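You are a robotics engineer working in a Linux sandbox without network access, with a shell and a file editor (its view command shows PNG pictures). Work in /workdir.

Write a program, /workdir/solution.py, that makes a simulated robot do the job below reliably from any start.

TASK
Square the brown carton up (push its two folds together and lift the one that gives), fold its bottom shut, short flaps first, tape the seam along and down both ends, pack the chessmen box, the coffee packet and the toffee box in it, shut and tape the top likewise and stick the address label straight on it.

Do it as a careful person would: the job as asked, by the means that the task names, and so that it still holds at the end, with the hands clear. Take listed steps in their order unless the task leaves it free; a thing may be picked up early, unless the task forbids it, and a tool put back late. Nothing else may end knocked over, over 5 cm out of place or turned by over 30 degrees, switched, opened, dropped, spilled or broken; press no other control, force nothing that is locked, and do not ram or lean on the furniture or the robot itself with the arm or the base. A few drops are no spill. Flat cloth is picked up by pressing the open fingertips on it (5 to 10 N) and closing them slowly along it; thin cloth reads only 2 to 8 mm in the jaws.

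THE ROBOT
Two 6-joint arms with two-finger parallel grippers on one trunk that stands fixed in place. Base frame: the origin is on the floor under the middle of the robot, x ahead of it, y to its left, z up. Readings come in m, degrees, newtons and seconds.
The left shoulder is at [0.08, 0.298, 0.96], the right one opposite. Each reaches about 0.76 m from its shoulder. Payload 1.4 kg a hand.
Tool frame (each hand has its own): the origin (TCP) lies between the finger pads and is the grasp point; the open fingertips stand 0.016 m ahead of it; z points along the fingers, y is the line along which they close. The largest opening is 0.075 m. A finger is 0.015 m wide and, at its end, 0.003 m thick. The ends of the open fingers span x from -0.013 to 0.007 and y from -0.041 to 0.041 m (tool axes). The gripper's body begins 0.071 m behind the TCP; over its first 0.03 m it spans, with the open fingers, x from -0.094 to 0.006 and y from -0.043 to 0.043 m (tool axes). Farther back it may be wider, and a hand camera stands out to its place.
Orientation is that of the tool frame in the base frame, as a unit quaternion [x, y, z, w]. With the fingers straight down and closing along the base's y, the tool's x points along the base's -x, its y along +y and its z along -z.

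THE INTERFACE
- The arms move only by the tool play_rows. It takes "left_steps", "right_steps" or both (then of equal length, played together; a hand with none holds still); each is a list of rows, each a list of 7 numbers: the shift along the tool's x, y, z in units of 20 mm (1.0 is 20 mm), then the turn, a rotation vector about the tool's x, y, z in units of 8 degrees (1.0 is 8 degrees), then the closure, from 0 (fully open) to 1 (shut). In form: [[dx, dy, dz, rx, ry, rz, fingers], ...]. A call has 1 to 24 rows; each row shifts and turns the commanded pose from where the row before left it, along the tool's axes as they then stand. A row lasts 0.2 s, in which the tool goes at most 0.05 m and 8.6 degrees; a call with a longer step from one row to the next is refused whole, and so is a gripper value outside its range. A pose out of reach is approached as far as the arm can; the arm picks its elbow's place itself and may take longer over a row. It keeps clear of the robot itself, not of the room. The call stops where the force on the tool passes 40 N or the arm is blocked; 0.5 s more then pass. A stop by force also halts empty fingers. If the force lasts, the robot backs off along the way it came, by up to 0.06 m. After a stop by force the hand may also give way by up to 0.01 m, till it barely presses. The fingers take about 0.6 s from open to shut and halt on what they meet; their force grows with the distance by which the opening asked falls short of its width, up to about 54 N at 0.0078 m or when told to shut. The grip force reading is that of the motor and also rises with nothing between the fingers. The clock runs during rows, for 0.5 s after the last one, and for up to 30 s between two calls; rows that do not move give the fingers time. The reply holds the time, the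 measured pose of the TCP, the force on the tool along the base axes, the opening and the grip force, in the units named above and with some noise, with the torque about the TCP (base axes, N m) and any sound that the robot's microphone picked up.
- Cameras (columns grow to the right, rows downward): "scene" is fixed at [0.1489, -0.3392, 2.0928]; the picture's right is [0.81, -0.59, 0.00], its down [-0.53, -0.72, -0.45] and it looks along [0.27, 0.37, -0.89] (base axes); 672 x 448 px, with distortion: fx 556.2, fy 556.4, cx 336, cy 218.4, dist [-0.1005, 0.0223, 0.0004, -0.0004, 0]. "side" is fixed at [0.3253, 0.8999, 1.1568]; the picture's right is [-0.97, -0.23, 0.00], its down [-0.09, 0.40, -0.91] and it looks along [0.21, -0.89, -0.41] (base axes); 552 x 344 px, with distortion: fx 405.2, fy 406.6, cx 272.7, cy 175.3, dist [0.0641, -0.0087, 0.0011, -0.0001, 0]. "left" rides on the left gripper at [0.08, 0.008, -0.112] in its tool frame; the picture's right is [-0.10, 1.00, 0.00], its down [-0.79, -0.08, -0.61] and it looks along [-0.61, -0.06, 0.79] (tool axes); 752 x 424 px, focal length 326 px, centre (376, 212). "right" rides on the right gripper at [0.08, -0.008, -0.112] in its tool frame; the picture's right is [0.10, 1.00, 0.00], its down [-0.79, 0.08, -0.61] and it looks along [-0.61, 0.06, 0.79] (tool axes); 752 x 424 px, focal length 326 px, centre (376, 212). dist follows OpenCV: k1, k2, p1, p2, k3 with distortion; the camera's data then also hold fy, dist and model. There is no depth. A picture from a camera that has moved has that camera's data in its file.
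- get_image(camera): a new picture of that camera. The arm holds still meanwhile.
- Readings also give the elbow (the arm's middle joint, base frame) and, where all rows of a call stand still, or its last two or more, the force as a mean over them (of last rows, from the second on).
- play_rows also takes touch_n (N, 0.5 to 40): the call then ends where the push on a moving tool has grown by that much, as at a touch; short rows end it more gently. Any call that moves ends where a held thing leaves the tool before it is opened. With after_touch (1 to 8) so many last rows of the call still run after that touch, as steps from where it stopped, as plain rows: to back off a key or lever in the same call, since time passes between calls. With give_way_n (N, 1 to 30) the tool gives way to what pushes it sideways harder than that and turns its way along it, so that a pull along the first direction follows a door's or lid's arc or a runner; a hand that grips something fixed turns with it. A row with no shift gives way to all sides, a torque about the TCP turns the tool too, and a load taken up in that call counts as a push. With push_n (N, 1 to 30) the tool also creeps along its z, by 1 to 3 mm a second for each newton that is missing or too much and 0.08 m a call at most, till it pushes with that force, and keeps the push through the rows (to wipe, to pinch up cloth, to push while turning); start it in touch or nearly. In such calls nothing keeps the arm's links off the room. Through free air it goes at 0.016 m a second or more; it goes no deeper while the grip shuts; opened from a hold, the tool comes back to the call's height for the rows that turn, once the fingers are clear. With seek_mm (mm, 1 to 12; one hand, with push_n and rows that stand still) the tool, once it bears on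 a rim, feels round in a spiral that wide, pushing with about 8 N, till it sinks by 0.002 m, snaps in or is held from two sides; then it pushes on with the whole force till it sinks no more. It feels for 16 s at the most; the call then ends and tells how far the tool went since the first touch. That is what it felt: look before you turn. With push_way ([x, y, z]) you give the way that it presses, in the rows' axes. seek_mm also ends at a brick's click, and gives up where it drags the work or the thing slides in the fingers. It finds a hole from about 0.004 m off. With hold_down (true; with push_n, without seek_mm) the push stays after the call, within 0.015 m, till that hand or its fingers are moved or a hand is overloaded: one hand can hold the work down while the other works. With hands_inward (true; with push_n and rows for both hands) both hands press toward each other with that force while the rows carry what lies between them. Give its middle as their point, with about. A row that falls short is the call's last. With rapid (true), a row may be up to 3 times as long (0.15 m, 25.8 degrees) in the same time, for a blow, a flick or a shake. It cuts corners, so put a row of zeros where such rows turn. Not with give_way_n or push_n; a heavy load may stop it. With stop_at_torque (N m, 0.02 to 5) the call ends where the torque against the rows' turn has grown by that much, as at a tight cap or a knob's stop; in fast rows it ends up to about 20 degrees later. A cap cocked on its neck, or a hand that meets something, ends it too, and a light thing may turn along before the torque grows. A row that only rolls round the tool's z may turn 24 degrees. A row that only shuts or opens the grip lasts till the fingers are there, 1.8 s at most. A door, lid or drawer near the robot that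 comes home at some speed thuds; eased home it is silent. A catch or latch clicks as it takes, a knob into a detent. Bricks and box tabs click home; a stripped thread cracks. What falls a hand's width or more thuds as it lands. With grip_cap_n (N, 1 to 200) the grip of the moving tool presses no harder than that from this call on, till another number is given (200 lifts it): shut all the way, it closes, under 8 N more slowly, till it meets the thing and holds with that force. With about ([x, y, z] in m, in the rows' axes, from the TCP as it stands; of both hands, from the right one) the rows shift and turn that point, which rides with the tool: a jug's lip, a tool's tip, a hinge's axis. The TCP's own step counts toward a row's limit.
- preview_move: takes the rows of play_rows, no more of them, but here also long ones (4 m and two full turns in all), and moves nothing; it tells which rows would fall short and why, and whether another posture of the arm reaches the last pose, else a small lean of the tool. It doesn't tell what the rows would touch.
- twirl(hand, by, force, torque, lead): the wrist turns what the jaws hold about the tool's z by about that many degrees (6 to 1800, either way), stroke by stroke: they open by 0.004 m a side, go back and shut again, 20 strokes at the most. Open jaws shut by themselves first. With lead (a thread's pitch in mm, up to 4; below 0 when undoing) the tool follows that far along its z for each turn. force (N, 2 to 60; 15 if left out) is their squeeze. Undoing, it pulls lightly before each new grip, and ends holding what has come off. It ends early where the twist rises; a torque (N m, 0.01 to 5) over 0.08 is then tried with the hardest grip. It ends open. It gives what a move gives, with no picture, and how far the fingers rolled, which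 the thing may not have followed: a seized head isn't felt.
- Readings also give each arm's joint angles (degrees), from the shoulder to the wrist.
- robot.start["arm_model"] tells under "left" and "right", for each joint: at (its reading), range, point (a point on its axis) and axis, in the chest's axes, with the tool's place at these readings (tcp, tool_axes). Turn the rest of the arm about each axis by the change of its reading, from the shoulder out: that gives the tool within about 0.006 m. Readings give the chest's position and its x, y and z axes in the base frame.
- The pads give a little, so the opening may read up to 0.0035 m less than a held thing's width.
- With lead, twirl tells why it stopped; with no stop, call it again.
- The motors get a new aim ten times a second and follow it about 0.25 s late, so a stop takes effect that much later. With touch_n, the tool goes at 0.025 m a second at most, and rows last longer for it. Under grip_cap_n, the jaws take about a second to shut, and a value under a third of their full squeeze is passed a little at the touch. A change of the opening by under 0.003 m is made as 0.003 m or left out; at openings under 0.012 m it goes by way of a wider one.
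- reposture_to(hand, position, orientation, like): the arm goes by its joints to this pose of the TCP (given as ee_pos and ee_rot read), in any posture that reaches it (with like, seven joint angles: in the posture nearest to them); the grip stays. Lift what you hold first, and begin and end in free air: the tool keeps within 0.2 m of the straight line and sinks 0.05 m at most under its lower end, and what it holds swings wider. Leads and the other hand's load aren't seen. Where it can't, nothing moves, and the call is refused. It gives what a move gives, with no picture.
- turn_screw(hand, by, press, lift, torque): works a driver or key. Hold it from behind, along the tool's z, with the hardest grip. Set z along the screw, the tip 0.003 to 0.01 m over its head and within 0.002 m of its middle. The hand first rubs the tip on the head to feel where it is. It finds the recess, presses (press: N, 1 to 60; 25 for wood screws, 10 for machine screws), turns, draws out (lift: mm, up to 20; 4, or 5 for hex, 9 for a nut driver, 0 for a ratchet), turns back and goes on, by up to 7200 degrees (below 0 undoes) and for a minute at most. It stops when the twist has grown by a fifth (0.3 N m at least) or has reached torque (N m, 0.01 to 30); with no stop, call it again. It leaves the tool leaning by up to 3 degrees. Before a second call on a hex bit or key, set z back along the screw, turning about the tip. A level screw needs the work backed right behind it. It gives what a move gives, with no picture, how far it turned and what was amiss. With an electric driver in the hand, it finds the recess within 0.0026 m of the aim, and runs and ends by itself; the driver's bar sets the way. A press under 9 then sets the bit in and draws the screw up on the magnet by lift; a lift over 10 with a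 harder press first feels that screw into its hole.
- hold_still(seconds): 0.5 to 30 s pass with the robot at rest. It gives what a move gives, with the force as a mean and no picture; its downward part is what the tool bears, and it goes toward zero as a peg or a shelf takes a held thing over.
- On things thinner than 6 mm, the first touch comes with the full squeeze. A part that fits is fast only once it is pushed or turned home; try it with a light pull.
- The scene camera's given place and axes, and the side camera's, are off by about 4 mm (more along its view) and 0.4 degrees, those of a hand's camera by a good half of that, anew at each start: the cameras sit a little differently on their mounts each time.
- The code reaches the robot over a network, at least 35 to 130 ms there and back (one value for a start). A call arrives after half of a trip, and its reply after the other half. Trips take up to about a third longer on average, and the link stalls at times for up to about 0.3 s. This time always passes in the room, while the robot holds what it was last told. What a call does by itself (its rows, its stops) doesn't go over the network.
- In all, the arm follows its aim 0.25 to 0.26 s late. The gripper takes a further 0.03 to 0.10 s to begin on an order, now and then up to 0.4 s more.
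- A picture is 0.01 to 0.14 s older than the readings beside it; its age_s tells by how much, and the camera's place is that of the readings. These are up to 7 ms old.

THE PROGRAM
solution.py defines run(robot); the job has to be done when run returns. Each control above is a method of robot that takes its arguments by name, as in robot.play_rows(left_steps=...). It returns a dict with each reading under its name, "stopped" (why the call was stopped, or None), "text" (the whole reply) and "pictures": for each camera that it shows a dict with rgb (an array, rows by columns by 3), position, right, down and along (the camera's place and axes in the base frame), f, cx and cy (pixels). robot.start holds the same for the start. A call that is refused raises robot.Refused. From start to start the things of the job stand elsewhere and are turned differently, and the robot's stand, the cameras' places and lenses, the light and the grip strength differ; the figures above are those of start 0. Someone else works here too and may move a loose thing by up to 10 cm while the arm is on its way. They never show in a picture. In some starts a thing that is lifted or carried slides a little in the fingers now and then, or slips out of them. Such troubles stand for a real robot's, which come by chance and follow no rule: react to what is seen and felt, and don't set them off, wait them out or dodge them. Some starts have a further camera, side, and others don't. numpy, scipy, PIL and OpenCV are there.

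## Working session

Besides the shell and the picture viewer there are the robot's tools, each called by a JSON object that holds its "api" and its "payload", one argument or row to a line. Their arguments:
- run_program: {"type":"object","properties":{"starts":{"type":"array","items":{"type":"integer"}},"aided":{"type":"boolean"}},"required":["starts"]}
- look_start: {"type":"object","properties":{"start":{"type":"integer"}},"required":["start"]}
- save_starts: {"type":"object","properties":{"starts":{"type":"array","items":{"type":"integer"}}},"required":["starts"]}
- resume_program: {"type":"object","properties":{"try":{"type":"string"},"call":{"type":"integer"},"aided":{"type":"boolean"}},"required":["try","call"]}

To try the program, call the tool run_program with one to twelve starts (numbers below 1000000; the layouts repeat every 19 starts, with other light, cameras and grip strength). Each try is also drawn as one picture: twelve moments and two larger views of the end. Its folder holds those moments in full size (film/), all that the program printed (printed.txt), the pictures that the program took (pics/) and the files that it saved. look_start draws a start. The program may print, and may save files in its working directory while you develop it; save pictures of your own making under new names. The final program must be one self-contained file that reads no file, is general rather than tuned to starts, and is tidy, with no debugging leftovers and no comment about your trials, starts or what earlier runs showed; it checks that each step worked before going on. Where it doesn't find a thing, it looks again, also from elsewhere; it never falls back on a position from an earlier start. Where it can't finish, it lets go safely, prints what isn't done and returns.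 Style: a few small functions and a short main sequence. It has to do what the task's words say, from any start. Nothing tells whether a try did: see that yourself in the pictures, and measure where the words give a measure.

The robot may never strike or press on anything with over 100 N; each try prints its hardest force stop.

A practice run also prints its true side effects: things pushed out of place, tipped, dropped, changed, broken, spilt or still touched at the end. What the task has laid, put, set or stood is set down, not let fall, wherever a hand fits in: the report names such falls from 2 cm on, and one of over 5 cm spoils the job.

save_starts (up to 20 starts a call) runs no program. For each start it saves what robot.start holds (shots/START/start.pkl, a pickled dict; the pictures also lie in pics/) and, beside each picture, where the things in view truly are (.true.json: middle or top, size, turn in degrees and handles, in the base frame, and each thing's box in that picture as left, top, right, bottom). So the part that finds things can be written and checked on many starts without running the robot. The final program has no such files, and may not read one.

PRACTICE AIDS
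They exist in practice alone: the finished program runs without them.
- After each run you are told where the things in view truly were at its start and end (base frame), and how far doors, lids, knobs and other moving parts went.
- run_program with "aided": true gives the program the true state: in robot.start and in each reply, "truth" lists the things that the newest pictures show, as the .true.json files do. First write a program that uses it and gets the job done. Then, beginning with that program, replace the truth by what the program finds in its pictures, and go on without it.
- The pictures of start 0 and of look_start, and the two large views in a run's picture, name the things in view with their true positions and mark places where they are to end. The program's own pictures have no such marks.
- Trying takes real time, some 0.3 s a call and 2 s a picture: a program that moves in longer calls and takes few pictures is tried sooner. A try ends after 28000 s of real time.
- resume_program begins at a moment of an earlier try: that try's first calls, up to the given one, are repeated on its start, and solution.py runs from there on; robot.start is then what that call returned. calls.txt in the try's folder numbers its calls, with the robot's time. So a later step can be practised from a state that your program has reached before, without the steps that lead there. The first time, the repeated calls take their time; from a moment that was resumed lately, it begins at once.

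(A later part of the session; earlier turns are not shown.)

```bash
cd /workdir; cat src/30_hand.py src/50_tape.py src/55_goods.py src/80_main.py | grep -v "# dbg"
```

```text
def grid(xs, ys, yaws):
    """Poses on the floor's plan; x and y are in centimetres."""
    turns = [turn(Z, yaw) for yaw in yaws]
    return [pose((x / 100, y / 100, 0), R) for x, y, R in product(xs, ys, turns)]


def effort(A, B):
    """A handicap for going from one pose to another."""
    return 3 * np.linalg.norm((A - B)[:2, 3]) + 0.25 * np.linalg.norm((A - B)[:3, :3])


def set_on(thing, T, lift=0.0):
    """The thing in this pose, but at the height where it rests on the table."""
    return thing.moved(up(T, TABLE + lift - thing.moved(T).boxes()[..., 2].min()))


def footprint(T, *spans):
    """A place on the table, as rectangles around a pose."""
    return Thing(up(T, TABLE - T[2, 3]), [block(x, y, (0, 0.15)) for x, y in spans])


def confirm(b, room, name, views=None):
    """Make sure, with the hand close by, that a thing is still where it was."""
    before = room.things[name]
    if not locate(room, name, views or look(b), [before]):
        room.lost.add(name)
        raise Trouble(f"the {name} is out of sight")
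    require(effort(before.pose, room.things[name].pose) < 0.1, f"the {name} has moved")
    return room.things[name]


def clamp(b, hand, width, force=200):
    b.grip(hand, 1, 6, grip_cap_n=force)
    require(0.85 * width - 0.002 < b.opening(hand) < width + 0.006, f"the {hand} hand has no proper grip")
    b.clamped[hand] = b.opening(hand)


def let_go(b, room, hand, gap):
    room.held.pop(hand, None)
    b.load[hand] = (0, Z)
    b.grip(hand, max(0, 1 - gap / 0.075), 3)


def pick(b, room, hand, name, grip):
    """Take the gun or a good from above and lift it a little."""
    weight, force = (2, 16) if name in GOODS else (3, 200)
    b.closure[hand] = 0 if name in GOODS else 0.3
    room.travel(hand, up(room.things[name].pose @ grip, 0.055), keep=0.02, rest=1)
    thing = confirm(b, room, name)
    b.move(**{hand: [up(thing.pose @ grip, 0.05), thing.pose @ grip]}, speed=0.07)
    clamp(b, hand, thing.size[1], force)
    check(b, room, "gripped")
    room.homes.setdefault(name, thing.pose)
    room.lost.add(name)
    room.held[hand], b.load[hand] = (name, grip), (weight, at(inv(grip), thing.parts.mean((0, 1))))
    b.move(**{hand: up(thing.pose @ grip, 0.025)}, speed=0.08)


def put(b, room, hand, T):
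    name, grip = room.held[hand]
    thing = set_on(room.things[name], T)
    room.travel(hand, up(thing.pose @ grip, 0.025), keep=0.015, speed=0.15)
    b.move(**{hand: thing.pose @ grip}, speed=0.05)
    check(b, room, "put")
    room.things[name] = thing
    let_go(b, room, hand, thing.size[1] + 0.03)
    b.move(**{hand: up(thing.pose @ grip, 0.055)}, speed=0.1)


def from_above(grip, *poses):
    return [up(T @ grip, z) for T in poses for z in (0.055, 0)]


def pressers(hand, points):
    """Options for pressing on these points with the edge of the shut fingers."""
    side = 1 if hand == "left" else -1
    for azimuth, tilt, facing in product(range(-30, 121, 15), (25, 40, 52, 62), (1, -1)):
        R = turn(Z, -side * azimuth) @ turn(Y, -tilt) @ turn(Z, 90 * facing) @ DOWN
        way = [tip(p, R, (0, -0.003 * facing, TIP)) for p in points]
        yield {hand: way + [back(way[0], 0.03), back(way[-1], 0.03)]}, tilt / 150 + abs(azimuth - 75) / 300, way


def drag(b, room, name, goal, spots, force):
    """Slide a thing toward the goal by fingertips on these spots of it, pressed down with this force."""
    thing, ways = room.things[name], {}
    poses = [blend(thing.pose, goal, s) for s in np.linspace(0, 1, 5)]
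    for hand, spot in spots.items():
        ways[hand] = require(room.choose(pressers(hand, [at(T, spot) for T in poses]), ("fingers", name), gap=0), f"the {name} is out of reach")
        b.closure[hand] = 1
        room.travel(hand, back(ways[hand][0], 0.03), keep=0.02, rest=1)
    confirm(b, room, name)
    room.things[name] = thing.moved(goal)
    b.move(**{h: [w[0], Step(w[0], -force * Z)] + [Step(B, force * (0.5 * unit((B - A)[:3, 3] + 1e-4 * Z) - Z)) for A, B in zip(w, w[1:])]
              for h, w in ways.items()}, speed=0.06)
    check(b, room, "dragged")
    b.move(**{h: [w[-1], back(w[-1], 0.03)] for h, w in ways.items()}, speed=0.08, rest=1)
    find(b, room, name, *(thing.moved(T) for T in poses[::-1]))
    rest(b, room, *spots)


END = LONG / 2 + CARD + RADIUS
TAPING = gun_grip(10)


def roller(carton, grip, x, z, slope, force=(0, 0, 0)):
    """The gun's roller on the line of the seam, at a height over the shut flaps. When steep, it leans away from the right arm."""
    T = carton.pose @ tip((x, 0, z + TOP), turn(X, -3 * ramp(slope, 70, 84)) @ turn(Y, -slope) @ aim(Y, -X), ROLLER)
    return Step(T @ grip, carton.pose[:3, :3] @ force, at(inv(grip), ROLLER))


def roller_approach(carton):
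    """The left hand's way from over the carton to before its near end, well away from the right arm."""
    way = (-0.09, 0.04, 0.055, 70), (-END - 0.025, 0.02, 0.03, 80), (-END - 0.025, 0, -0.02, 84)
    return [roller(carton.moved(carton.pose @ pose(y * Y)), TAPING, x, z, slope).T for x, y, z, slope in way]


def sidestep(carton):
    """The right hand's way off the seam."""
    return [up(holder(carton, along, aside), z) for along, aside, z in ((0.04, -0.005, 0.008), (0.025, -0.05, 0.015), (-0.05, -0.125, 0.03))]


def move_gun(b, room, places, then=lambda T: [], fits=None):
    """The left hand lays the gun on one of these places, from where it can go on to the poses then(place)."""
    gun = room.things["gun"]
    grips = [gun_grip(lean, -1) for lean in (35, 25, 45, 15, 5, -3)]
    options = [({"left": from_above(grip, T, gun.pose) + then(T)}, 0.2 * effort(T, gun.pose) + 0.05 * k, (grip, T)) for T in places for k, grip in enumerate(grips)]
    grip, T = require(room.choose(options, ("gun", "fingers"), 0.055, fits and (lambda option: fits(gun.moved(option[1])))), "the tape gun can't be moved")
    pick(b, room, "left", "gun", grip)
    put(b, room, "left", T)
    find(b, room, "gun")


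def park_gun(b, room):
    """Lay the gun out of the carton's way and so that the left hand can take it for taping."""
    def clear(gun):
        return room.besides(**room.places).spare(gun, ("gun",), 0.09) / 0.08

    gun = room.things["gun"]
    if not room.choose([({"left": from_above(TAPING, gun.pose)}, 0, gun)], ("gun", "fingers"), 0.055, clear):
        places = [T @ MODELS["gun"].pose for T in grid(range(20, 45, 3), range(48, 79, 3), range(-70, 1, 10))]
        move_gun(b, room, places, partial(from_above, TAPING), clear)


def actual_grip(view, tool):
    """How the gun sits in the left hand, from the rims of its hub and its roll in that hand's picture."""
    rims = ROLL + disc(0.0368, (0.0247, 0.025), 12), ROLL + disc(0.0525, (0.0242, 0.0245), 12)
    view.hidden[:] = False
    x, met = fit([view] * 2, [view.score("red"), view.score("warm")], lambda x: [view.local(at(tool @ nudge(x) @ inv(TAPING), rim)) for rim in rims],
                 np.array([0.008, 0.0005, 0.005, 0.5, 6, 0.5]), (0.016, 0.012, 0.008, 0.004, 0.002, 0.001))
    require(met > 0.5 and abs(x[4]) < 9 and abs(x[0]) < 0.018, "the tape gun has slid in the fingers")
    return TAPING @ inv(nudge(x))


def lead_roller(b, carton, grip, *way, speed=0.03, rest=0):
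    """Draw the roller through these points and tell where it has got to."""
    b.move(left=[roller(carton, grip, *point) for point in way], speed=speed, rest=rest)
    return at(inv(carton.pose) @ b.tool("left") @ inv(grip), ROLLER) - TOP * Z


def tape_near_end(draw):
    """Roll up the near wall, lead the roller over the edge against the tape's pull and press it on the flaps."""
    draw((-END - 0.02, -0.043, 84), (-END, -0.043, 84), (-END, -0.043, 84, 6 * X), rest=3)
    draw((-END, -0.008, 84, 5.5 * X))
    draw((-END, -0.002, 84, 2 * X), (0.005 - END, RADIUS + 0.005, 80, X))
    x = -0.09
    for _ in range(6):
        lag = -0.09 - draw((x, RADIUS + 0.002, 75, 0.5 * X))[0]
        if lag < 0.005:
            return require(draw((x, RADIUS, 75, -12 * Z))[2] > -0.01, "the roller is off the carton")
        x += lag
    raise Trouble("the tape gun is stuck")


def tape_far_end(b, draw):
    """Keep the roller pressed down until it drops off the edge, roll down the wall and tilt the blade into the tape."""
    require(any(draw((x, RADIUS, 48, (0.5, 0, -7)))[2] < 0 for x in (0.13, 0.14, 0.15, 0.16)), "the roller doesn't pass the edge")
    wall = draw((END + 0.022, -0.005, 44), (END + 0.02, -0.027, 40), (END + 0.004, -0.027, 40), (END + 0.004, -0.027, 40, -5 * X), rest=1)[0]
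    draw((wall - 0.001, -0.027, 40, -6 * X), (wall - 0.001, -0.035, 40, -6 * X))
    whole = "snap" not in b.heard
    draw((wall - 0.001, -0.047, 40, -6 * X))
    b.heard = ""
    for slope in range(49, 66, 4):
        draw((wall - 0.001, -0.047, slope, -6 * X))
        if "snap" in b.heard:
            break
    draw((wall + 0.005, -0.047, slope), (END + 0.04, -0.04, 55))
    require("snap" in b.heard, "the tape isn't cut")
    require(whole, "the tape has torn")


def bare_spots(views, carton):
    """How many places along the seam and down its ends show plain card."""
    spots = [((x, 0, TOP), Z) for x in np.arange(-0.095, 0.1, 0.005)] + [((end * (LONG / 2 + CARD), 0, TOP - z), end * X) for end in (-1, 1) for z in (0.018, 0.024, 0.03)]
    middles, normals = np.moveaxis(spots, 1, 0)
    points, contrasts = at(carton.pose, middles[:, None] + np.outer((-0.011, 0.011, -0.045, 0.045), Y)), []
    for view in views:
        rays = at(inv(carton.pose), view.pose[:3, 3]) - middles
        facing = (rays * normals).sum(1) > 0.35 * np.linalg.norm(rays, axis=1)
        contrasts.append(np.where(facing, sample(view.score("tape"), view.project(points)) @ (0.5, 0.5, -0.5, -0.5), np.nan))
    return (np.fmax.reduce(contrasts) < 0.05).sum()


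def tape(b, room):
    """The left hand draws the gun up the near end, along the seam and down the far end; the right hand holds the carton."""
    rest(b, room, "left")
    c = find(b, room, "carton")
    pick(b, room, "left", "gun", TAPING)
    room.travel("left", roller_approach(c)[0], keep=0.02)
    b.move(left=roller_approach(c), speed=0.1, rest=1)
    draw = partial(lead_roller, b, c, actual_grip(View(b, "left"), b.tool("left")))
    tape_near_end(draw)
    b.heard = ""
    b.move(right=sidestep(c), speed=0.1)
    draw((-0.02, RADIUS, 62, (0.5, 0, -12)), (0.09, RADIUS, 50, (0.5, 0, -12)), speed=0.04)
    require("rip" in b.heard, "no tape comes off the roll")
    b.move(right=[up(holder(c, -0.02), 0.03), holder(c, -0.02), Step(holder(c, -0.02), -18 * Z)], speed=0.1)
    draw((0.1, RADIUS, 48, (0.5, 0, -7)))
    tape_far_end(b, draw)
    b.move(right=[b.goal["right"].T, up(b.goal["right"].T, 0.04)])
    rest(b, room, "right")
    put(b, room, "left", room.things["gun"].pose)
    rest(b, room, "left")
    views = look(b)
    require(bare_spots(views, confirm(b, room, "carton", views)) < 2, "the tape has a gap")
    room.sealed = True


ANYWHERE = grid(range(24, 65, 4), range(-44, 77, 4), range(0, 180, 30))
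ACROSS = (-0.034, 0.026, 0)


def unpacked(room):
    return sorted((name for name in GOODS if name in room.things), key=lambda name: room.things[name].pose[0, 3])


def brick_grip(good, azimuth, lean, along=0.0, tilt=0):
    """The tool's pose in a good's frame, with the jaws across its width."""
    return spun(Z, azimuth) @ pose((along, 0, good.size[2] / 2 - 0.006 - 0.00015 * max(lean, 0)), turn(X, tilt) @ leaning(0, lean))


def grips_on(room, name):
    """The hands and grips, with handicaps, that can take a good where it lies."""
    good = room.things[name]
    grips = [(hand, brick_grip(good, azimuth, lean, -end * (good.size[0] / 2 - 0.025), tilt), 0.4 * end + lean / 400 + abs(tilt) / 30)
             for hand, azimuth, lean, end, tilt in product(HANDS, (0, 180), range(0, 51, 10), (0, 1), (0, -10, 10))]
    grips = [g for g in grips if room.body.arm[g[0]].solve(good.pose @ g[1])[1] > 3]
    return [(hand, grip, cost) for hand, grip, cost in grips if room.choose([({hand: from_above(grip, good.pose)}, 0, True)], (name,), 0.075)]


def packing_grip(room, name, good):
    """Which way round the left hand can take a good with upright fingers, or None."""
    return room.choose([({"left": from_above(brick_grip(good, a, -1, 0.02), good.pose)}, 0, a) for a in (0, 180)], (name, "resting"), 0.075, least=0.3)


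def shift(b, room, name, places, wanted):
    """Put a good on one of these places where it is as wanted; tells whether there was one."""
    good = room.things[name]
    places = sorted((up(T, good.pose[2, 3]) for T in places), key=partial(effort, good.pose))
    grips = sorted(grips_on(room, name), key=lambda g: g[2])[:24]
    places = islice((T for T in places if room.spare(good.moved(T), (name,), 0.015) > 0.03 and wanted(good.moved(T))), 60 * bool(grips))
    options = [({hand: from_above(grip, T, good.pose)}, cost + 0.2 * effort(T, good.pose), (hand, grip, T))
               for place in places for T in (place, place @ spun(Z, 180)) for hand, grip, cost in grips]
    chosen = room.choose(options, (name, "resting"), 0.075)
    if chosen:
        hand, grip, T = chosen
        pick(b, room, hand, name, grip)
        put(b, room, hand, T)
        find(b, room, name)
        rest(b, room, hand)
    return bool(chosen)


def touches_on(room, name, *poses):
    """The hands, with spots on its top, that can press on a good where it lies and in these further poses."""
    good = room.things[name]
    touches = [(hand, (along, 0, good.size[2] / 2)) for along, hand in product((0, -0.025, 0.025), HANDS)]
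    touches.sort(key=lambda touch: max(0.66, np.linalg.norm((at(good.pose, touch[1]) - room.body.arm[touch[0]].base)[:2])))
    return [(hand, spot) for hand, spot in touches if room.choose(pressers(hand, [at(T, spot) for T in (good.pose, *poses)]), ("fingers", name), 0)]


def fetch(b, room, name, wanted):
    """Draw a good that no hand can grip to where it is as wanted, with a fingertip on its top; tells whether there was a way."""
    good = room.things[name]
    least = min(0.005, room.spare(good, (name,)) - 0.003)
    for T in sorted(grid(range(-24, 0, 2), range(-16, 17, 2), [0]) @ good.pose, key=partial(effort, good.pose)) if touches_on(room, name) else ():
        way = [blend(good.pose, T, s) for s in (0.25, 0.5, 0.75, 1)]
        spare = [room.spare(good.moved(P), (name,)) for P in way]
        if spare[-1] > 0.025 and min(spare) > least and wanted(good.moved(T)) and (touches := touches_on(room, name, *way)):
            drag(b, room, name, T, dict(touches[:1]), 5)
            return True
    return False


def lowered(carton, good, across, floor):
    """The left hand's pose with a good inside the open carton; near a wall it leans away from that."""
    tilt = np.interp(across, (ACROSS[0], 0, ACROSS[1]), (-12, 0, 4.5))
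    R = turn(X, tilt) @ turn(Y, -11 * ramp(floor, 0.09, 0.2))
    return carton.pose @ pose((-0.014, across, floor + good.size[2] / 2 + 0.0005 * abs(tilt) - RIM[1]), R) @ brick_grip(good, 0, -1, 0.02)


def stow(b, room, name):
    """Set a good down in the open carton: the second goes beside the first and the third on top of both."""
    good, count = room.things[name], len(room.packed)
    across, floor = ACROSS[count], max(below.size[2] for below in room.packed) if count == 2 else 0
    pick(b, room, "left", name, brick_grip(good, packing_grip(room, name, good), -1, 0.02))
    room.travel("left", lowered(room.things["carton"], good, 0, 0.21), keep=0.02, speed=0.15, rest=1)
    inside = partial(lowered, confirm(b, room, "carton"), good)
    way = [inside(0, 0.2), inside(0, 0.14), inside(0, 0.09), inside(across, max(0.055, floor + 0.03))]
    b.move(left=way, speed=0.08)
    b.move(left=inside(across, floor), speed=0.05)
    check(b, room, "down")
    if b.lag("left")[2] < 0.012:
        let_go(b, room, "left", good.size[1] + 0.007)
        room.packed.append(room.things.pop(name))
        way[-1] = back(b.goal["left"].T, 0.04)
    b.move(left=way[::-1], speed=0.08)
    check(b, room, "stowed")
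    require(name not in room.things, f"the {name} doesn't go down in the carton")


def easy_to_grip(room, name, good):
    return len(grips_on(room.besides(**{name: good}), name)) > 4


def give_way(b, room, name, other):
    """Move the other good away from the line between this one and the middle of the table."""
    line = np.linspace(room.things[name].pose[:3, 3], (0.42, 0, TABLE), 12)

    def away(good):
        return distances(line, good.solid()).min() > 0.12 and easy_to_grip(room, other, good)

    if not grips_on(room, other):
        return fetch(b, room, other, partial(easy_to_grip, room, other))
    return not away(room.things[other]) and shift(b, room, other, ANYWHERE, away)


def pack(b, room, name):
    """Slide the open carton aside, get a good to where the left hand can take it upright, and stow it."""
    def handy(good, slack=0.01):
        return all(packing_grip(room, name, good.moved(pose((x, y, 0)) @ good.pose)) is not None for x, y in set(product((slack, -slack), repeat=2)))

    for _ in range(8 * (name in room.things)):
        bring(b, room, room.places["packing"].pose)
        if handy(room.things[name], 0):
            return stow(b, room, name)
        require(shift(b, room, name, grid(range(26, 55, 2), range(-6, 31, 2), range(0, 180, 20)), handy)
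                or not easy_to_grip(room, name, room.things[name]) and fetch(b, room, name, partial(easy_to_grip, room, name))
                or any(give_way(b, room, name, other) for other in unpacked(room) if other != name), f"the {name} is out of reach")
    require(name not in room.things, f"the {name} doesn't stay where it is put")


def free_hand(b, room, hand):
    """Put back what is carried, let go of the carton and draw the hand back. Only the label stays in hand."""
    if hand in room.held and b.clamped.get(hand):
        put(b, room, hand, room.things[room.held[hand][0]].pose)
    elif hand in b.clamped or b.closure[hand] == 1 and b.opening(hand) > 0.001:
        let_go(b, room, hand, b.opening(hand) + 0.03)
        b.move(**{hand: back(b.goal[hand].T, 0.04)}, speed=0.08)
    if hand not in room.held:
        rest(b, room, hand)


def free_hands(b, room):
    """Stop pressing and free both hands; one that is stopped backs off and lets the other go first."""
    with suppress(Trouble):
        b.move(**{hand: b.goal[hand].T for hand in HANDS})
    for hand in HANDS * 3:
        try:
            free_hand(b, room, hand)
        except Trouble as trouble:
            print("Trouble:", trouble)
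            T = b.goal[hand].T
            with suppress(Trouble):
                b.move(**{hand: pose((0, 0.03 * b.arm[hand].side, 0.015)) @ T if "other arm" in str(trouble) else back(T, 0.035)}, speed=0.18)
    for hand in HANDS:
        free_hand(b, room, hand)


def review(b, room):
    """See where everything is now."""
    views = look(b)
    for name in [name for name in room.things if name in MODELS and not room.held]:
        guesses = postures(room) if name == "carton" else [room.things[name]]
        if not locate(room, name, views, guesses) and name in ("carton", *room.lost):
            find(b, room, name, *guesses)


def with_room(*steps):
    def step(b, room):
        for part in (make_room, *steps):
            part(b, room)
    return step


def put_gun_back(b, room):
    if effort(room.things["gun"].pose, room.homes["gun"]) > 0.08:
        move_gun(b, room, [room.homes["gun"]])
        rest(b, room, "left")


STEPS = [("find the things", survey), ("plan the work", plan_places), ("lay the carton ready", with_room(slide_flat)), ("square the carton", with_room(square)), ("stand it up", with_room(stand)),
         ("shut and tape the bottom", with_room(fold, tape)), ("lay the carton on its side", with_room(lay)), ("stand it on its bottom", with_room(stand)),
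         *((f"pack the {name}", partial(pack, name=name)) for name in GOODS),
         ("shut and tape the top", with_room(fold, tape)), ("stick the label on", address), ("put the tape gun back", put_gun_back)]


def attempt(b, room, step):
    """Do a step from free hands and a fresh look; if something goes wrong, begin it again."""
    for _ in range(6):
        try:
            if room.places:
                free_hands(b, room)
                review(b, room)
            step(b, room)
            return True
        except (Trouble, b.robot.Refused) as trouble:
            print("Trouble:", trouble)
    return False


def work(b, room, first=0, last=99):
    for k, (text, step) in list(enumerate(STEPS))[first:last + 1]:
        mark(b, room, k, text)
        if not attempt(b, room, step):
            print("Not done:", "; ".join(text for text, _ in STEPS[k:]))
            return attempt(b, room, free_hands)


def run(robot):
    b = Body(robot)
    work(b, Room(b))
```

View /workdir/runs/089_start117/film.png

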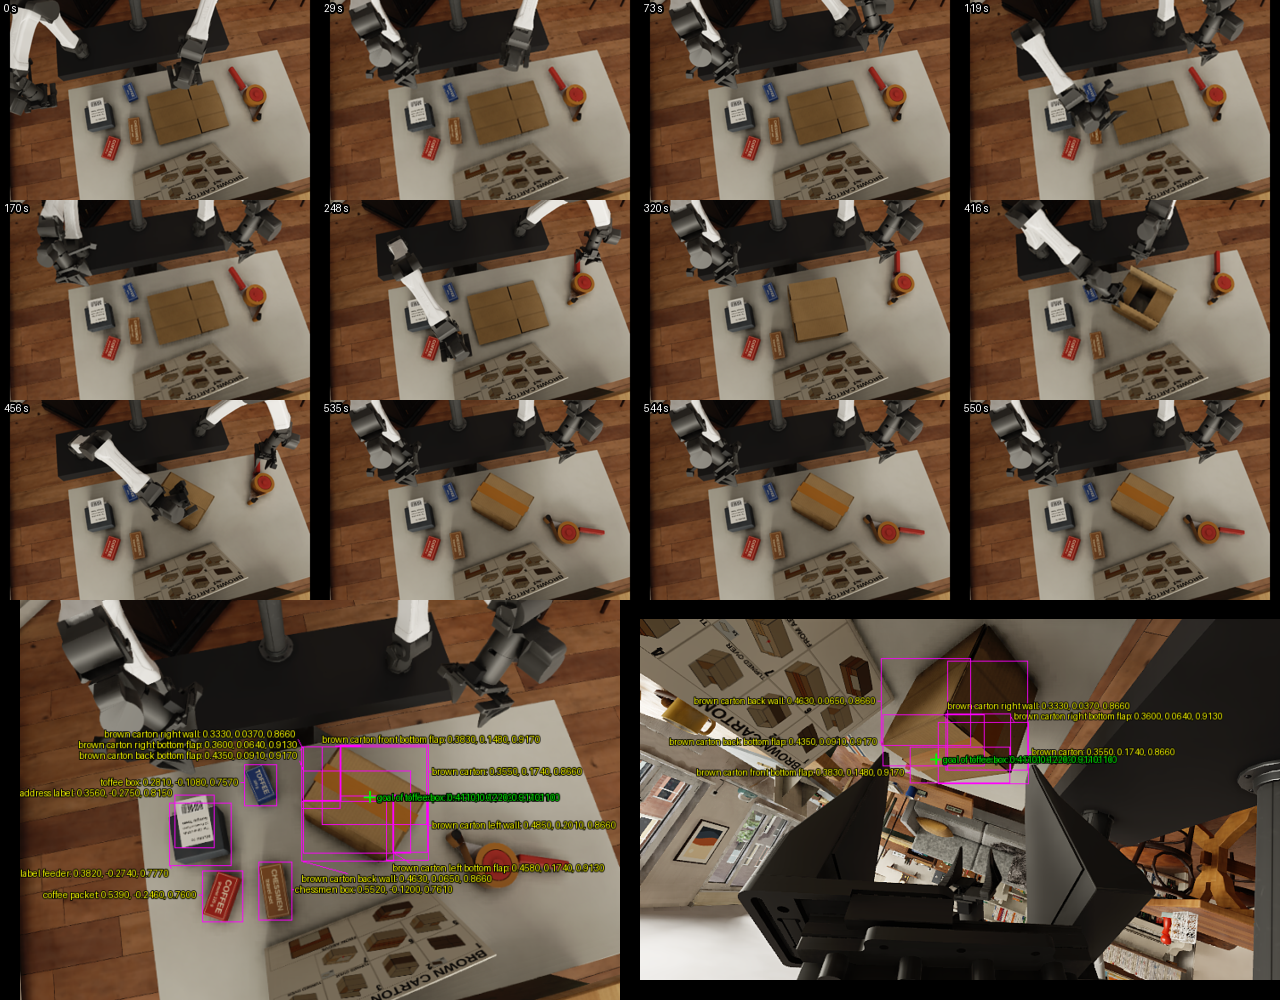

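```bash
cd /workdir; cat src/25_gun.py src/70_places.py | grep -v "# dbg"; cat tools/env.py; grep -n "gun" runs/089_start117/printed.txt | tail -8 | cut -c1-150
```

```text
def disc(radius, z, n):
    """So many boxes, laid across each other, that together are nearly round."""
    half = radius * np.tan(np.pi / 2 / n)
    return np.array([block((-radius, radius), (-half, half), z) @ turn(Z, 180 * k / n) for k in range(n)])


ROLLER, ROLL, RADIUS = np.array([0.231, -0.033, 0]), np.array([0.128, 0.027, 0]), 0.012
GUN = [block((-0.06, 0.064), (-0.0105, 0.0105), (-0.014, 0.014)), *(ROLL + disc(0.0515, (-0.026, 0.027), 5)), ROLLER + block((-0.06, 0.012), (-0.012, 0.026), (-0.029, 0.026))]


def gun_grip(lean, facing=1):
    """The tool's pose in the gun's frame, with its camera toward the nose or (facing -1) away from it."""
    return tip((0.055 if facing > 0 else 0.005 + 0.001 * lean, 0, -0.019), turn(Y, -lean) @ aim(-Z, facing * X))


def brick(size, colour):
    return Thing(pose((0, 0, TABLE + size[2] / 2)), (CUBE - 0.5) * size, colour)


GOODS = {"chessmen box": brick((0.125, 0.055, 0.042), "wood"), "coffee packet": brick((0.105, 0.056, 0.04), "red"), "toffee box": brick((0.09, 0.05, 0.034), "blue")}
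LYING = aim(-X, -Y)
MODELS = {"carton": Carton(pose((0, 0, TABLE + 0.0063), LYING), 2), "gun": Thing(pose((0, 0, TABLE + 0.029)), GUN, "warm", 6),
          "label": Thing(pose((0, 0, TABLE + 0.075)), block((-0.057, 0.057), (-0.038, 0.038), (0, 0.0003)), "white"), **GOODS}
FEEDER = block((-0.033, 0.085), (-0.06, 0.06), (-0.075, -0.001))


def reserve(room, name, ideal, spans, poses, skip, yaws=(0,), overhang=0.05):
    """Choose a place near the ideal one where this footprint has room and the hands reach these poses(place)."""
    ways = poses(np.eye(4))
    places = [pose(ideal[:3, 3]) @ T @ pose(R=ideal[:3, :3]) for T in grid(range(-5, 11), range(-7, 14), yaws)]
    options = [({h: T @ w for h, w in ways.items()}, 1.5 * effort(T, ideal), footprint(T, *spans)) for T in places]
    room.places[name] = require(room.choose(options, skip, 0.075, lambda place: room.spare(place, skip, overhang) > 0.01), f"there is no {name} place")
    return room.places[name].pose


def working_poses(T):
    ways = dict(left=[], right=[at_ends(set_on(Carton(T), T).pose, away=0.025)[1].T])
    for c in (set_on(Carton(T), T), set_on(Carton(T, under=SHUT), T)):
        ways["left"] += [on_far_flap(c, 8).T, on_left_flap(c, -20).T, *roller_approach(c), roller(c, TAPING, -0.1, RADIUS, 72).T, roller(c, TAPING, END + 0.04, -0.04, 55).T,
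                         roller(c, TAPING, END + 0.012, RADIUS, 45).T]
        ways["right"] += [astride(c, 100).T, holder(c, -0.02), *sidestep(c)]
    return ways


def lying_poses(T):
    lying = set_on(Carton(T), T @ spun(X, 90))
    left, right = at_ends(lying.pose, away=0.025)
    return dict(left=[left.T], right=[right.T, *scoop(lying.renamed(turn(Z, -90) @ LYING))])


def packing_poses(T):
    c = set_on(Carton(T, under=SHUT), T)
    return dict(left=[lowered(c, GOODS["chessmen box"], *p) for p in ((0, 0.21), (0, 0.14), (ACROSS[0], 0), (ACROSS[1], 0))], right=[c.flap(0) @ HOLD])


def plan_places(b, room):
    """Decide where the carton is squared, shut, laid on its side and packed."""
    loose = ("carton", "gun", *(name for name in GOODS if grips_on(room, name)))
    work = reserve(room, "work", pose((0.4, 0.13, 0), turn(Z, 48)), [((-0.12, 0.12), (-0.085, 0.085)), ((-0.175, 0.175), (-0.03, 0.03))], working_poses, loose, (0, -4))
    reserve(room, "lying", pose(work[:3, 3] + (0.04, -0.02, -TABLE), turn(Z, 103)), [((-0.14, 0.14), (-0.07, 0.13))], lying_poses, loose, (-6, 0, 6, 12), 0.1)
    reserve(room, "packing", pose((-0.02, 0.13, -TABLE)) @ work, [((-0.12, 0.12), (-0.085, 0.085))], packing_poses, loose, overhang=0.07)
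    room.places["flat"] = squaring_place(room, loose)[2]


def make_room(b, room):
    """Clear the carton's places, and move goods from where it would later stand in the way of the hands."""
    def aside(ways, good, margin=0.025, least=3):
        later = room.besides(**{"carton": set_on(Carton(np.eye(4), under=SHUT), room.places["packing"].pose), name: good})
        return min(between(good, place.solid()) for place in room.places.values()) > margin and len(ways(later, name)) >= least

    park_gun(b, room)
    for name in unpacked(room):
        if aside(grips_on, room.things[name], 0.005, 2):
            continue
        if grips_on(room, name):
            require(shift(b, room, name, ANYWHERE, partial(aside, grips_on)) or aside(grips_on, room.things[name], 0, 0), f"there is no place for the {name}")
        elif not aside(touches_on, room.things[name], 0.005, 2):
            fetch(b, room, name, partial(aside, touches_on))
import sys,glob; sys.path.insert(0,'/workdir/tools')
from common import *
from mont import mont
for f in sorted(glob.glob('/workdir/src/*.py')): exec(compile(open(f).read(),f,'exec'))
class Fake:
    Refused=ValueError
    def __init__(s,n): s.start=pickle.load(open(f'/workdir/shots/{n}/start.pkl','rb'))
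def truth0(s):
    T={}
    for c in ['scene','left','right','side']:
        for t in json.load(open(f'/workdir/shots/{s}/pics/000_{c}.true.json'))['things']: T[t['name']]=t
    return T
def line(im,pic,P,col=(0,255,0),closed=True,s=1):
    P=np.array(P); 
    if closed: P=np.vstack([P,P[:1]])
    for a,c in zip(P,P[1:]):
        uv=project(pic,np.linspace(a,c,12))
        for u,v in zip(uv,uv[1:]):
            if abs(u).max()<3000 and abs(v).max()<3000: cv2.line(im,tuple((((u+.5)*s-.5)*16).astype(int)),tuple((((v+.5)*s-.5)*16).astype(int)),col,1,cv2.LINE_AA,4)
def rect(t,z=None):
    T=pose(t['centre'],turn(Z,t['yaw'])); a,c,h=np.array(t['size'])/2
    return at(T,[[a,c,h],[-a,c,h],[-a,-c,h],[a,-c,h]])
def draw(view,boxes,col=(0,255,0),im=None,local=False):
    if im is None: im=np.clip(view.rgb[:,:,::-1]*(0.6+0.4*view.free[...,None]),0,255).astype(np.uint8).copy()
    B=boxes if local else view.local(boxes)
    w,n=outline(view,B,2)
    for u in view.pixels(w@B.reshape(-1,3)):
        if 0<=u[0]<im.shape[1]-1 and 0<=u[1]<im.shape[0]-1: im[int(round(u[1])),int(round(u[0]))]=col
    return im
def rd(r,h): return pose(r[h+'_ee_pos'],Rot.from_quat(r[h+'_ee_rot']).as_matrix())
def jq(r,h): return np.array(r[h+'_joint angles'])[[0,1,3,4,5,6]]
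def vec(T): return np.r_[T[:3,3]*1000,np.degrees(Rot.from_matrix(T[:3,:3]).as_rotvec())]
def flat0(s):
    T=truth0(s)
    return true_carton(T)[0]
def runpics(run,cam=None):
    """Views of a run's own pictures, hand cameras corrected by begin()'s offsets."""
    d=sorted(glob.glob(f'/workdir/runs/{run}*'))[0]; b=begin(Fake(16)); out=[]
    files=[f for f in sorted(glob.glob(d+'/pics/*.png'),key=lambda f:int(os.path.basename(f).split('_')[0])) if '/000_' not in f]
    L=pickle.load(open(d+'/log.pkl','rb')); files=files[-sum(r['name']=='get_image' for r in L):]
    for r in L:
        if 'left_ee_pos' in r: b.now=r
        if r['name']=='get_image':
            f=files.pop(0); p=loadpic(f); c=r['args']['camera']
            if c in HANDS:
                T=b.tool(c)@inv(b.read(c))@View(p).given; p.update(position=T[:3,3],right=T[:3,0],down=T[:3,1],along=T[:3,2])
            p.update(file=f,cam=c,now=b.now,truth={t['name']:t for t in r.get('truth') or []})
            if cam in(None,c): out.append(p)
    return out
def startviews(s):
    b=Body(Fake(s)); b.picture=lambda c:b.now['pictures'][c]
    return b,[View(b,c) for c in b.mount]
def draw(view,boxes,col=(0,255,0),im=None):
    if im is None: im=np.clip(170*view.rgb[:,:,::-1]*(1-0.5*view.hidden[...,None]*[1,1,0]),0,255).astype(np.uint8).copy()
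    B=view.local(boxes); w,n=outline(view,B,2)
    for u in view.pixels(w@B.reshape(-1,3)):
        if 0<=u[0]<im.shape[1]-1 and 0<=u[1]<im.shape[0]-1: cv2.circle(im,(int(round(u[0])),int(round(u[1]))),1,col,-1)
    return im
def sheet(ims,cols,w=500,f='/workdir/v/a.png'):
    ims=[cv2.resize(i,(w,int(w*i.shape[0]/i.shape[1])),interpolation=cv2.INTER_AREA) for i in ims]; h=max(i.shape[0] for i in ims)
    S=np.zeros((h*-(-len(ims)//cols),w*cols,3),np.uint8)
    for k,i in enumerate(ims): S[k//cols*h:k//cols*h+i.shape[0],k%cols*w:k%cols*w+w]=i
    cv2.imwrite(f,S)
def true_things(T):
    out={}
    for n,m in MODELS.items():
        t=T.get(dict(gun='red tape gun',label='address label').get(n,n))
        if n=='carton': P,a,f=true_carton(T); out[n]=Carton(P,a,*f)
        elif t: out[n]=m.moved(pose(t['centre'],turn(Z,t['yaw']+90*(n=='label')))@pose((-0.093,-0.017,0) if n=='gun' else (0,0,0)))
    return out
def err(a,t):
    D=a.pose[:3,:3]@t.pose[:3,:3].T; return np.r_[(a.pose-t.pose)[:3,3]*1000,(np.degrees(np.arctan2(D[1,0],D[0,0]))+90)%180-90]
def runviews(d,b=None):
    """Views of a whole run's pictures."""
    d='/workdir/runs/'+d; s=int(d.split('start')[1]); b=b or Body(Fake(s%19)); out=[]; T=truth0(s%19)
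    files=sorted(glob.glob(d+'/pics/*.png'),key=lambda f:int(os.path.basename(f).split('_')[0]))
    L=pickle.load(open(d+'/log.pkl','rb')); files=files[-sum(r['name']=='get_image' for r in L):]
    for r in L:
        if 'left_ee_pos' in r: b.now=r
        if r['name']=='get_image':
            f=files.pop(0); b.picture=lambda c:loadpic(f); out.append(View(b,r['args']['camera'])); out[-1].file=f
            T.update({t['name']:t for t in r.get('truth') or []})
    return b,out,T
def survey68(s):
    C=pickle.load(open('/workdir/v/cal68.pkl','rb'))[s]; b=Body(Fake(s))
    for h in HANDS: b.arm[h].offset,b.arm[h].shift=C[0][h]
    b.mount=C[1]; b,V,T=runviews(f'068_start{s}',b); return b,V,T,Carton(C[2],2)
def world(s):
    b=Body(Fake(s)); C=pickle.load(open('/workdir/v/cal68.pkl','rb'))[s]; room=Room(b)
    for h in HANDS: b.arm[h].adjust(C[0][h][0],np.r_[C[0][h][1],0,0,0])
    W=pickle.load(open('/workdir/v/worlds.pkl','rb'))[s]
    room.things={n:Carton(P,2) if n=='carton' else MODELS[n].moved(P) if n in MODELS else Thing(P,p) for n,(P,p) in W.items()}
    room.things['chessmen box']=true_things(truth0(s))['chessmen box']
    room.things['feeder']=Thing(room.things['label'].pose,FEEDER)
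    return b,room
def why(room,ways,skip=('carton','gun',*GOODS),gap=0.075):
    out=[]
    for h,P in ways.items():
        g=room.gauge(h,(*skip,*HANDS),gap); out.append(h[0]+': '+' '.join(f"{min(m,80-abs(q[4]-90)):.0f}/{min(99,g(q)*1000):.0f}" for q,m in map(room.body.arm[h].solve,P)))
    return ' | '.join(out)
def moment(run,n):
    """Body and room of a run after call n, the views of the look that ends there, and the truth."""
    d=sorted(glob.glob(f'/workdir/runs/{run}*'))[0]; st=revive(pickle.loads(pickle.load(open(d+'/states.pkl','rb'))[n]))
    [a.adjust(a.offset,np.r_[a.shift,0,0,0]) for a in st["body"]["arm"].values() if hasattr(a,"shift")]
    b=object.__new__(Body); vars(b).update(st['body']); room=Room(b); vars(room).update(st['room'])
    L=pickle.load(open(d+'/log.pkl','rb')); I=[r for r in L if r['name']=='get_image']
    files=sorted(glob.glob(d+'/pics/*.png'),key=lambda f:int(os.path.basename(f).split('_')[0]))[-len(I):]; V=[]; T={}
    for r in L:
        if r['n']>n: break
        if 'left_ee_pos' in r: b.now=r
        T.update({t['name']:t for t in r.get('truth') or []})
        V=V+[(r['args']['camera'],files[[i['n'] for i in I].index(r['n'])])] if r['name']=='get_image' else []
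    views=[]
    for c,f in V: b.picture=lambda c:loadpic(f); views.append(View(b,c)); views[-1].file=f
    b.robot=type('R',(),dict(truth=list(T.values()),n=n)); return b,room,views,T
def crop(view,p,r=0.2,w=330,im=None):
    """A square cut-out around a point."""
    im=cv2.imread(view.file) if im is None else im; u=view.project(np.array(p,float)); s=view.focal[0]*r/view.local(p)[2]
    return cv2.warpAffine(im,np.array([[2*s/w,0,u[0]-s],[0,2*s/w,u[1]-s]]),(w,w),flags=cv2.WARP_INVERSE_MAP|cv2.INTER_CUBIC)
def crops(moments,r=0.2,w=330,name='carton',cols=None):
    ims=[]
    for run,n in moments:
        b,room,V,T=moment(run,n); t=truly(b,name) or room.things[name]
        ims+=[cv2.putText(crop(v,t.pose[:3,3],r,w),f'{run[-2:]} #{n} {v.camera}',(3,12),0,0.45,(0,255,255),1) for v in V]
    sheet(ims,cols or len(V),w)
def calls(run,a,z):
    d=sorted(glob.glob(f'/workdir/runs/{run}*'))[0]
    return [r for r in pickle.load(open(d+'/log.pkl','rb')) if a<=r['n']<=z]
_world=world
def world(s):
    if s<19: return _world(s)
    st=revive(pickle.load(open(f'/workdir/v/states/{s}.pkl','rb'))); b=Body(Fake(s%19)); vars(b).update(st['body']); room=Room(b); vars(room).update(st['room'])
    room.things={n:MODELS[n].moved(t.pose) if n in MODELS else t for n,t in room.things.items()}
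    return b,room
def plan(room,extra=(),s=600):
    """Top view."""
    im=np.full((int(0.9*s),int(1.4*s),3),255,np.uint8); px=lambda p:np.int32(np.c_[(0.85-p[:,1])*s,(1-p[:,0])*s])
    for x in np.arange(0.2,1,0.1): cv2.putText(im,f'{x:.1f}',(0,int((1-x)*s)+4),0,0.35,(0,0,0))
    for y in np.arange(-0.5,0.85,0.1): cv2.putText(im,f'{y:.1f}',(int((0.85-y)*s)-8,10),0,0.35,(0,0,0))
    for col,D in (((0,160,0),room.places),((0,0,0),room.things),((0,0,255),dict(enumerate(extra)))):
        for n,t in D.items():
            for B in t.solid(): cv2.polylines(im,[cv2.convexHull(px(B))],True,col,1)
            cv2.putText(im,str(n)[:4],tuple(px(t.solid()[0]).mean(0).astype(int)-[12,0]),0,0.35,col)
    return im
108:   at step/make_room/park_gun/move_gun/require #264 [74.5, 75.0] snap
114:Trouble: the tape gun can't be moved
115:   at step/make_room/park_gun/move_gun/require #268 [74.5, 75.0] snap
121:Trouble: the tape gun can't be moved
122:   at step/make_room/park_gun/move_gun/require #272 [74.5, 75.0] snap
128:Trouble: the tape gun can't be moved
129:   at step/make_room/park_gun/move_gun/require #276 [74.5, 75.0] snap
130:Not done: shut and tape the bottom; lay the carton on its side; stand it on its bottom; pack the chessmen box; pack the coffee packet; pack the to
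```

```bash
cd /workdir; cat src/27_look.py | grep -v "# dbg"; grep -h -B1 -A0 "^   at " runs/08[5-9]*/printed.txt | grep -A1 "left the tool\|slipped" | grep " at " | sed 's/#.*//' | sort | uniq -c
```

```text
def viewpoint(target, azimuth, slant, distance, roll=0):
    """The tool's pose from which its camera sees the target beyond the fingertips."""
    return back(pose(target, leaning(azimuth, slant) @ turn(Z, roll)), distance) @ inv(pose((0.08, 0, -0.112), aim((-0.36, 0, 0.93), X)))


REST = {"left": viewpoint((0.44, 0.15, 0.8), -60, 52, 0.46, 15), "right": viewpoint((0.44, 0.15, 0.8), 72, 58, 0.6, -20)}


def rest(b, room, *hands):
    for hand in hands:
        if not np.allclose(b.goal[hand].T, REST[hand], atol=1e-4):
            room.travel(hand, REST[hand], rest=1)
        if b.closure[hand]:
            b.grip(hand, 0, 2)


def look(b):
    return [View(b, camera) for camera in b.mount]


def look_around(b, room, hand, target, count):
    """Pictures of a place by one hand, from postures that differ as much as they can."""
    arm, clearance, rng = b.arm[hand], room.gauge(hand, gap=0.075), np.random.default_rng(1)
    postures, views = [], []
    for azimuth, slant, roll, distance in rng.uniform((-180, 5, -180, 0.3), (180, 50, 180, 0.45), (1500, 4)):
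        q, margin = arm.solve(viewpoint(target, azimuth, slant, distance, roll))
        if margin > 10 and abs(q[4] - 90) < 60 and clearance(q) > 0.05:
            postures.append(q)
    visited = [np.mean(postures, axis=0)] if postures else []
    for _ in postures[:count]:
        visited.append(max(postures, key=lambda q: np.linalg.norm((q - visited) / np.std(postures, axis=0).clip(1), axis=1).min()))
        room.travel(hand, arm.chain(visited[-1])[0], keep=0.04, rest=1)
        views.append(View(b, hand))
    return views


def calibrate(b, views, *things):
    """Find the joints' offsets and the arms' and cameras' true seats from pictures of flat things, and with them those things."""
    cameras = list(b.mount)
    seats = [[0.002, 0.002, 0.003] + [0.25] * 3 if c in HANDS else [0.004, 0.004, 0.008] + [0.4] * 3 for c in cameras]
    spread = np.ravel([[0.6, 0.5, 0.5, 2.5, 2.5, 2.5], [0.01, 0.004, 0.004, 0.35, 0.35, 0.01]] * 2 + seats + [thing.spread()[:6] for thing in things])

    def placed(x):
        return [thing.moved(thing.pose @ nudge(d)) for thing, d in zip(things, x.reshape(-1, 6)[-len(things):])]

    def model(x):
        x = x.reshape(-1, 6)
        b.arm["left"].adjust(*x[:2])
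        b.arm["right"].adjust(*x[2:4])
        b.mount = dict(zip(cameras, x[4:]))
        return [at(eye, boxes) for boxes, eye in product([thing.boxes() for thing in placed(x)], [inv(view.eye()) for view in views])]

    x, met = fit(views * len(things), [v.score(thing.colour) for thing in things for v in views], model, spread, (0.05, 0.04, 0.025, 0.015, 0.008, 0.005, 0.003, 0.003))
    for view in views:
        view.place()
    b.goal = {h: Step(b.tool(h)) for h in HANDS}
    require(met > 0.6, "the pictures don't agree")
    return placed(x)


def find_table(views):
    places = cells((0, 0.7), (-0.8, 1), TABLE)
    grey = np.ma.masked_invalid(fuse(views, [v.score("grey") for v in views], places))
    near = (grey[4:] - grey[:-4])[:90, 80:290].mean(1).argmax() + 2
    rise = (grey[:, 4:] - grey[:, :-4])[near + 5:].mean(0)
    right, left = places[0, [rise[:95].argmax() + 2, rise[280:].argmin() + 282], 1]
    return Thing(np.eye(4), block((places[near, 0, 0], 1), (right, left), (0.5, TABLE)))


def cloud(views):
    """Points of printed detail that two hand cameras' pictures agree on."""
    marks, points = [], []
    for view in views:
        mask = view.cover([block((0.5, 1), (-0.2, 0.55), (TABLE, 1.02))]) & ~view.hidden
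        keys, looks = cv2.SIFT_create(700, contrastThreshold=0.02).detectAndCompute(np.uint8(np.clip(170 * view.rgb.mean(2), 0, 255)), np.uint8(mask))
        if view.camera in HANDS and len(keys) > 1:
            marks.append((view.pose[:3, 3], np.c_[(cv2.KeyPoint_convert(keys) - view.centre) / view.focal, np.ones(len(keys))] @ view.pose[:3, :3].T, looks))
    for (p, rays_p, looks_p), (q, rays_q, looks_q) in combinations(marks, 2):
        for first, second in cv2.BFMatcher().knnMatch(looks_p, looks_q, 2):
            if first.distance < 0.8 * second.distance:
                u, v = unit(rays_p[first.queryIdx]), unit(rays_q[first.trainIdx])
                s, t = np.linalg.lstsq(np.c_[u, -v], q - p, rcond=None)[0]
                if u @ v < 0.98 and np.linalg.norm(p + s * u - q - t * v) < 0.003:
                    points.append(p + s * u)
    return np.reshape(points, (-1, 3))


def find_leaflet(views):
    points = cloud(views)
    points = points[distances(points, np.array([block((0.5, 1.1), (-0.25, 0.6), (TABLE + 0.05, 1.02))]))[:, 0] < 0]
    require(len(points) > 10, "the leaflet isn't found")
    planes = [(np.abs((points - p) @ turn(Z, yaw) @ turn(Y, 28) @ X) < 0.005, yaw) for p in points[::1 + len(points) // 100] for yaw in range(-25, 26)]
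    on, yaw = max(planes, key=lambda plane: plane[0].sum())
    x, y, z = (points[on] @ turn(Z, yaw)).T
    right, left = np.sort(y)[[1, -2]]
    foot = turn(Z, yaw) @ (np.median(x - (z - TABLE) * np.tan(np.radians(28))), (right + left) / 2, TABLE)
    half = max(0.215, 0.39 - (left - right) / 2)
    return Thing(pose(foot, turn(Z, yaw)), block((0, 0.03), (-half, half), (0, 0.3)) @ turn(Y, -28))


def refine(views, scores, thing, spread):
    """The share of a thing's outline that is met once it is fitted to the pictures, and the fitted thing."""
    def model(x):
        boxes = thing.varied(x).boxes()[:thing.coloured]
        return [view.local(boxes) for view in views]

    x, met = fit(views, scores, model, spread, (0.02, 0.012, 0.006, 0.004))
    return met, thing.varied(x)


def locate(room, name, views, guesses, roam=0.14):
    """Bring a thing's pose up to date if these pictures show it within so far of one of the guesses, the likeliest first."""
    def rated(guess, rank):
        met, thing = refine(views, scores, guess, guess.spread())
        free = distances(np.array([[*thing.pose[:2, 3], TABLE + 0.004]]), solids).min() > 0
        return free * met - 0.03 * min(rank, 2) - 0.1 * (min(effort(thing.pose, g.pose) for g in guesses) > 0.1), thing

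    others = [thing for other, thing in room.things.items() if other not in (name, "table", "leaflet", *room.lost) and (name, other) != ("label", "feeder")]
    middle, colour = guesses[0].pose[:3, 3], guesses[0].colour
    scores = [v.score(colour, [box for t in others if v.local(t.pose[:3, 3])[2] < v.local(middle)[2] or {t.colour, colour} == {"brown", "wood"} for box in t.boxes()]) for v in views]
    low, high = room.things["table"].parts[0, [0, 7], :2]
    area = np.c_[np.maximum(middle[:2] - roam, low + 0.04), np.minimum(middle[:2] + roam, high - 0.04)]
    taken = solids = np.concatenate([thing.solid() for thing in (*others, room.things["leaflet"])])
    yaws = range(-90, 90, 9) if name in GOODS else range(-180, 180, 8) if name in room.lost - {"label"} else range(-54, 55, 6)
    found = [rated(guess, rank) for rank, guess in enumerate(guesses)]
    for rank, guess in [*enumerate(guesses)] * 2:
        if max(met for met, _ in found) < 0.7:
            guess = search(views, scores, guess, area, yaws, taken)
            found.append(rated(guess, rank))
            taken = np.r_[taken, [guess.pose[:3, 3] + (CUBE - 0.5) * (0.03, 0.03, 0.3)]] if rank == len(guesses) - 1 else taken
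    met, thing = max(found, key=lambda f: f[0])
    if met > 0.48:
        room.things[name] = room.seen[name] = thing
        room.lost.discard(name)
        if name == "label":
            room.things["feeder"] = Thing(thing.pose, FEEDER)
    return met > 0.48


def find(b, room, name, *guesses):
    """Look for a thing where it was or may be now; failing that, look for it everywhere, also from elsewhere with the free hands."""
    guesses, views = list(guesses) or [room.things[name]], look(b)
    if not locate(room, name, views, guesses):
        room.lost.add(name)
        if not locate(room, name, views, guesses, roam=1):
            for hand in HANDS:
                if b.closure[hand] < 1 and not b.goal[hand].wrench.any():
                    views += look_around(b, room, hand, guesses[0].pose[:3, 3], 2)
                    rest(b, room, hand)
            require(locate(room, name, views + look(b), guesses, roam=1), f"the {name} isn't found")
    return room.things[name]


def postures(room):
    """How the carton may be by now: as intended, as last seen, or with its walls or long flaps sprung back."""
    c, seen = room.things["carton"], room.seen["carton"]
    sprung = [Carton(c.pose, c.angle, c.under, c.over * (0.55, 1, 0.55, 1))] * bool(c.over[2] > 70 and not room.sealed)
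    return [c] + [seen] * (seen is not c) + sprung + [c.varied(change * np.eye(11)[6]) for change in (-25, -50, -70) if seen.angle < 78 and c.angle + change > 0]


def survey(b, room):
    """Calibrate the arms and find everything on the table."""
    room.things = {"unseen": Thing(np.eye(4), [block((0.1, 1), (-0.7, 0.9), (0.5, 0.82)), block((0.57, 1), (-0.2, 0.55), (0.5, 1.02))])}
    rest(b, room, *sorted(HANDS, key=lambda h: -b.tool(h)[2, 3]))
    views = look(b)
    carton = search(views, [v.score("brown") for v in views], MODELS["carton"], ((0.15, 0.75), (-0.4, 0.6)), range(-60, 61, 6))
    for hand, side in zip(HANDS, (0.5, -0.22)):
        for target, count in ((carton.pose[:3, 3], 7), ((0.38, side, TABLE), 2)):
            views += look_around(b, room, hand, target, count) + [View(b, "scene")]
        rest(b, room, hand)
    room.seen["carton"], = calibrate(b, views, carton)
    room.things = dict(room.seen, table=find_table(views), leaflet=find_leaflet(views))
    for name in ("gun", "label", *GOODS):
        guess = MODELS[name].moved(pose(carton.pose[:3, 3] * (1, 1, 0)) @ MODELS[name].pose)
        if not locate(room, name, views, [guess], roam=1):
            find(b, room, name, guess)
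    for hand in HANDS:
        views += look_around(b, room, hand, room.things["label"].pose[:3, 3], 3)
        rest(b, room, hand)
    room.things["carton"], room.things["label"] = calibrate(b, views, room.things["carton"], room.things["label"])
      1    at free_hands/put/travel/swing/play 
      1    at pack/shift/pick/move/play 
      1    at pack/shift/put/travel/swing/play 
      1    at step/make_room/shift/pick/move/play 
      2    at step/tape/put/travel/swing/play 
      1    at step/tape/travel/swing/play 
```

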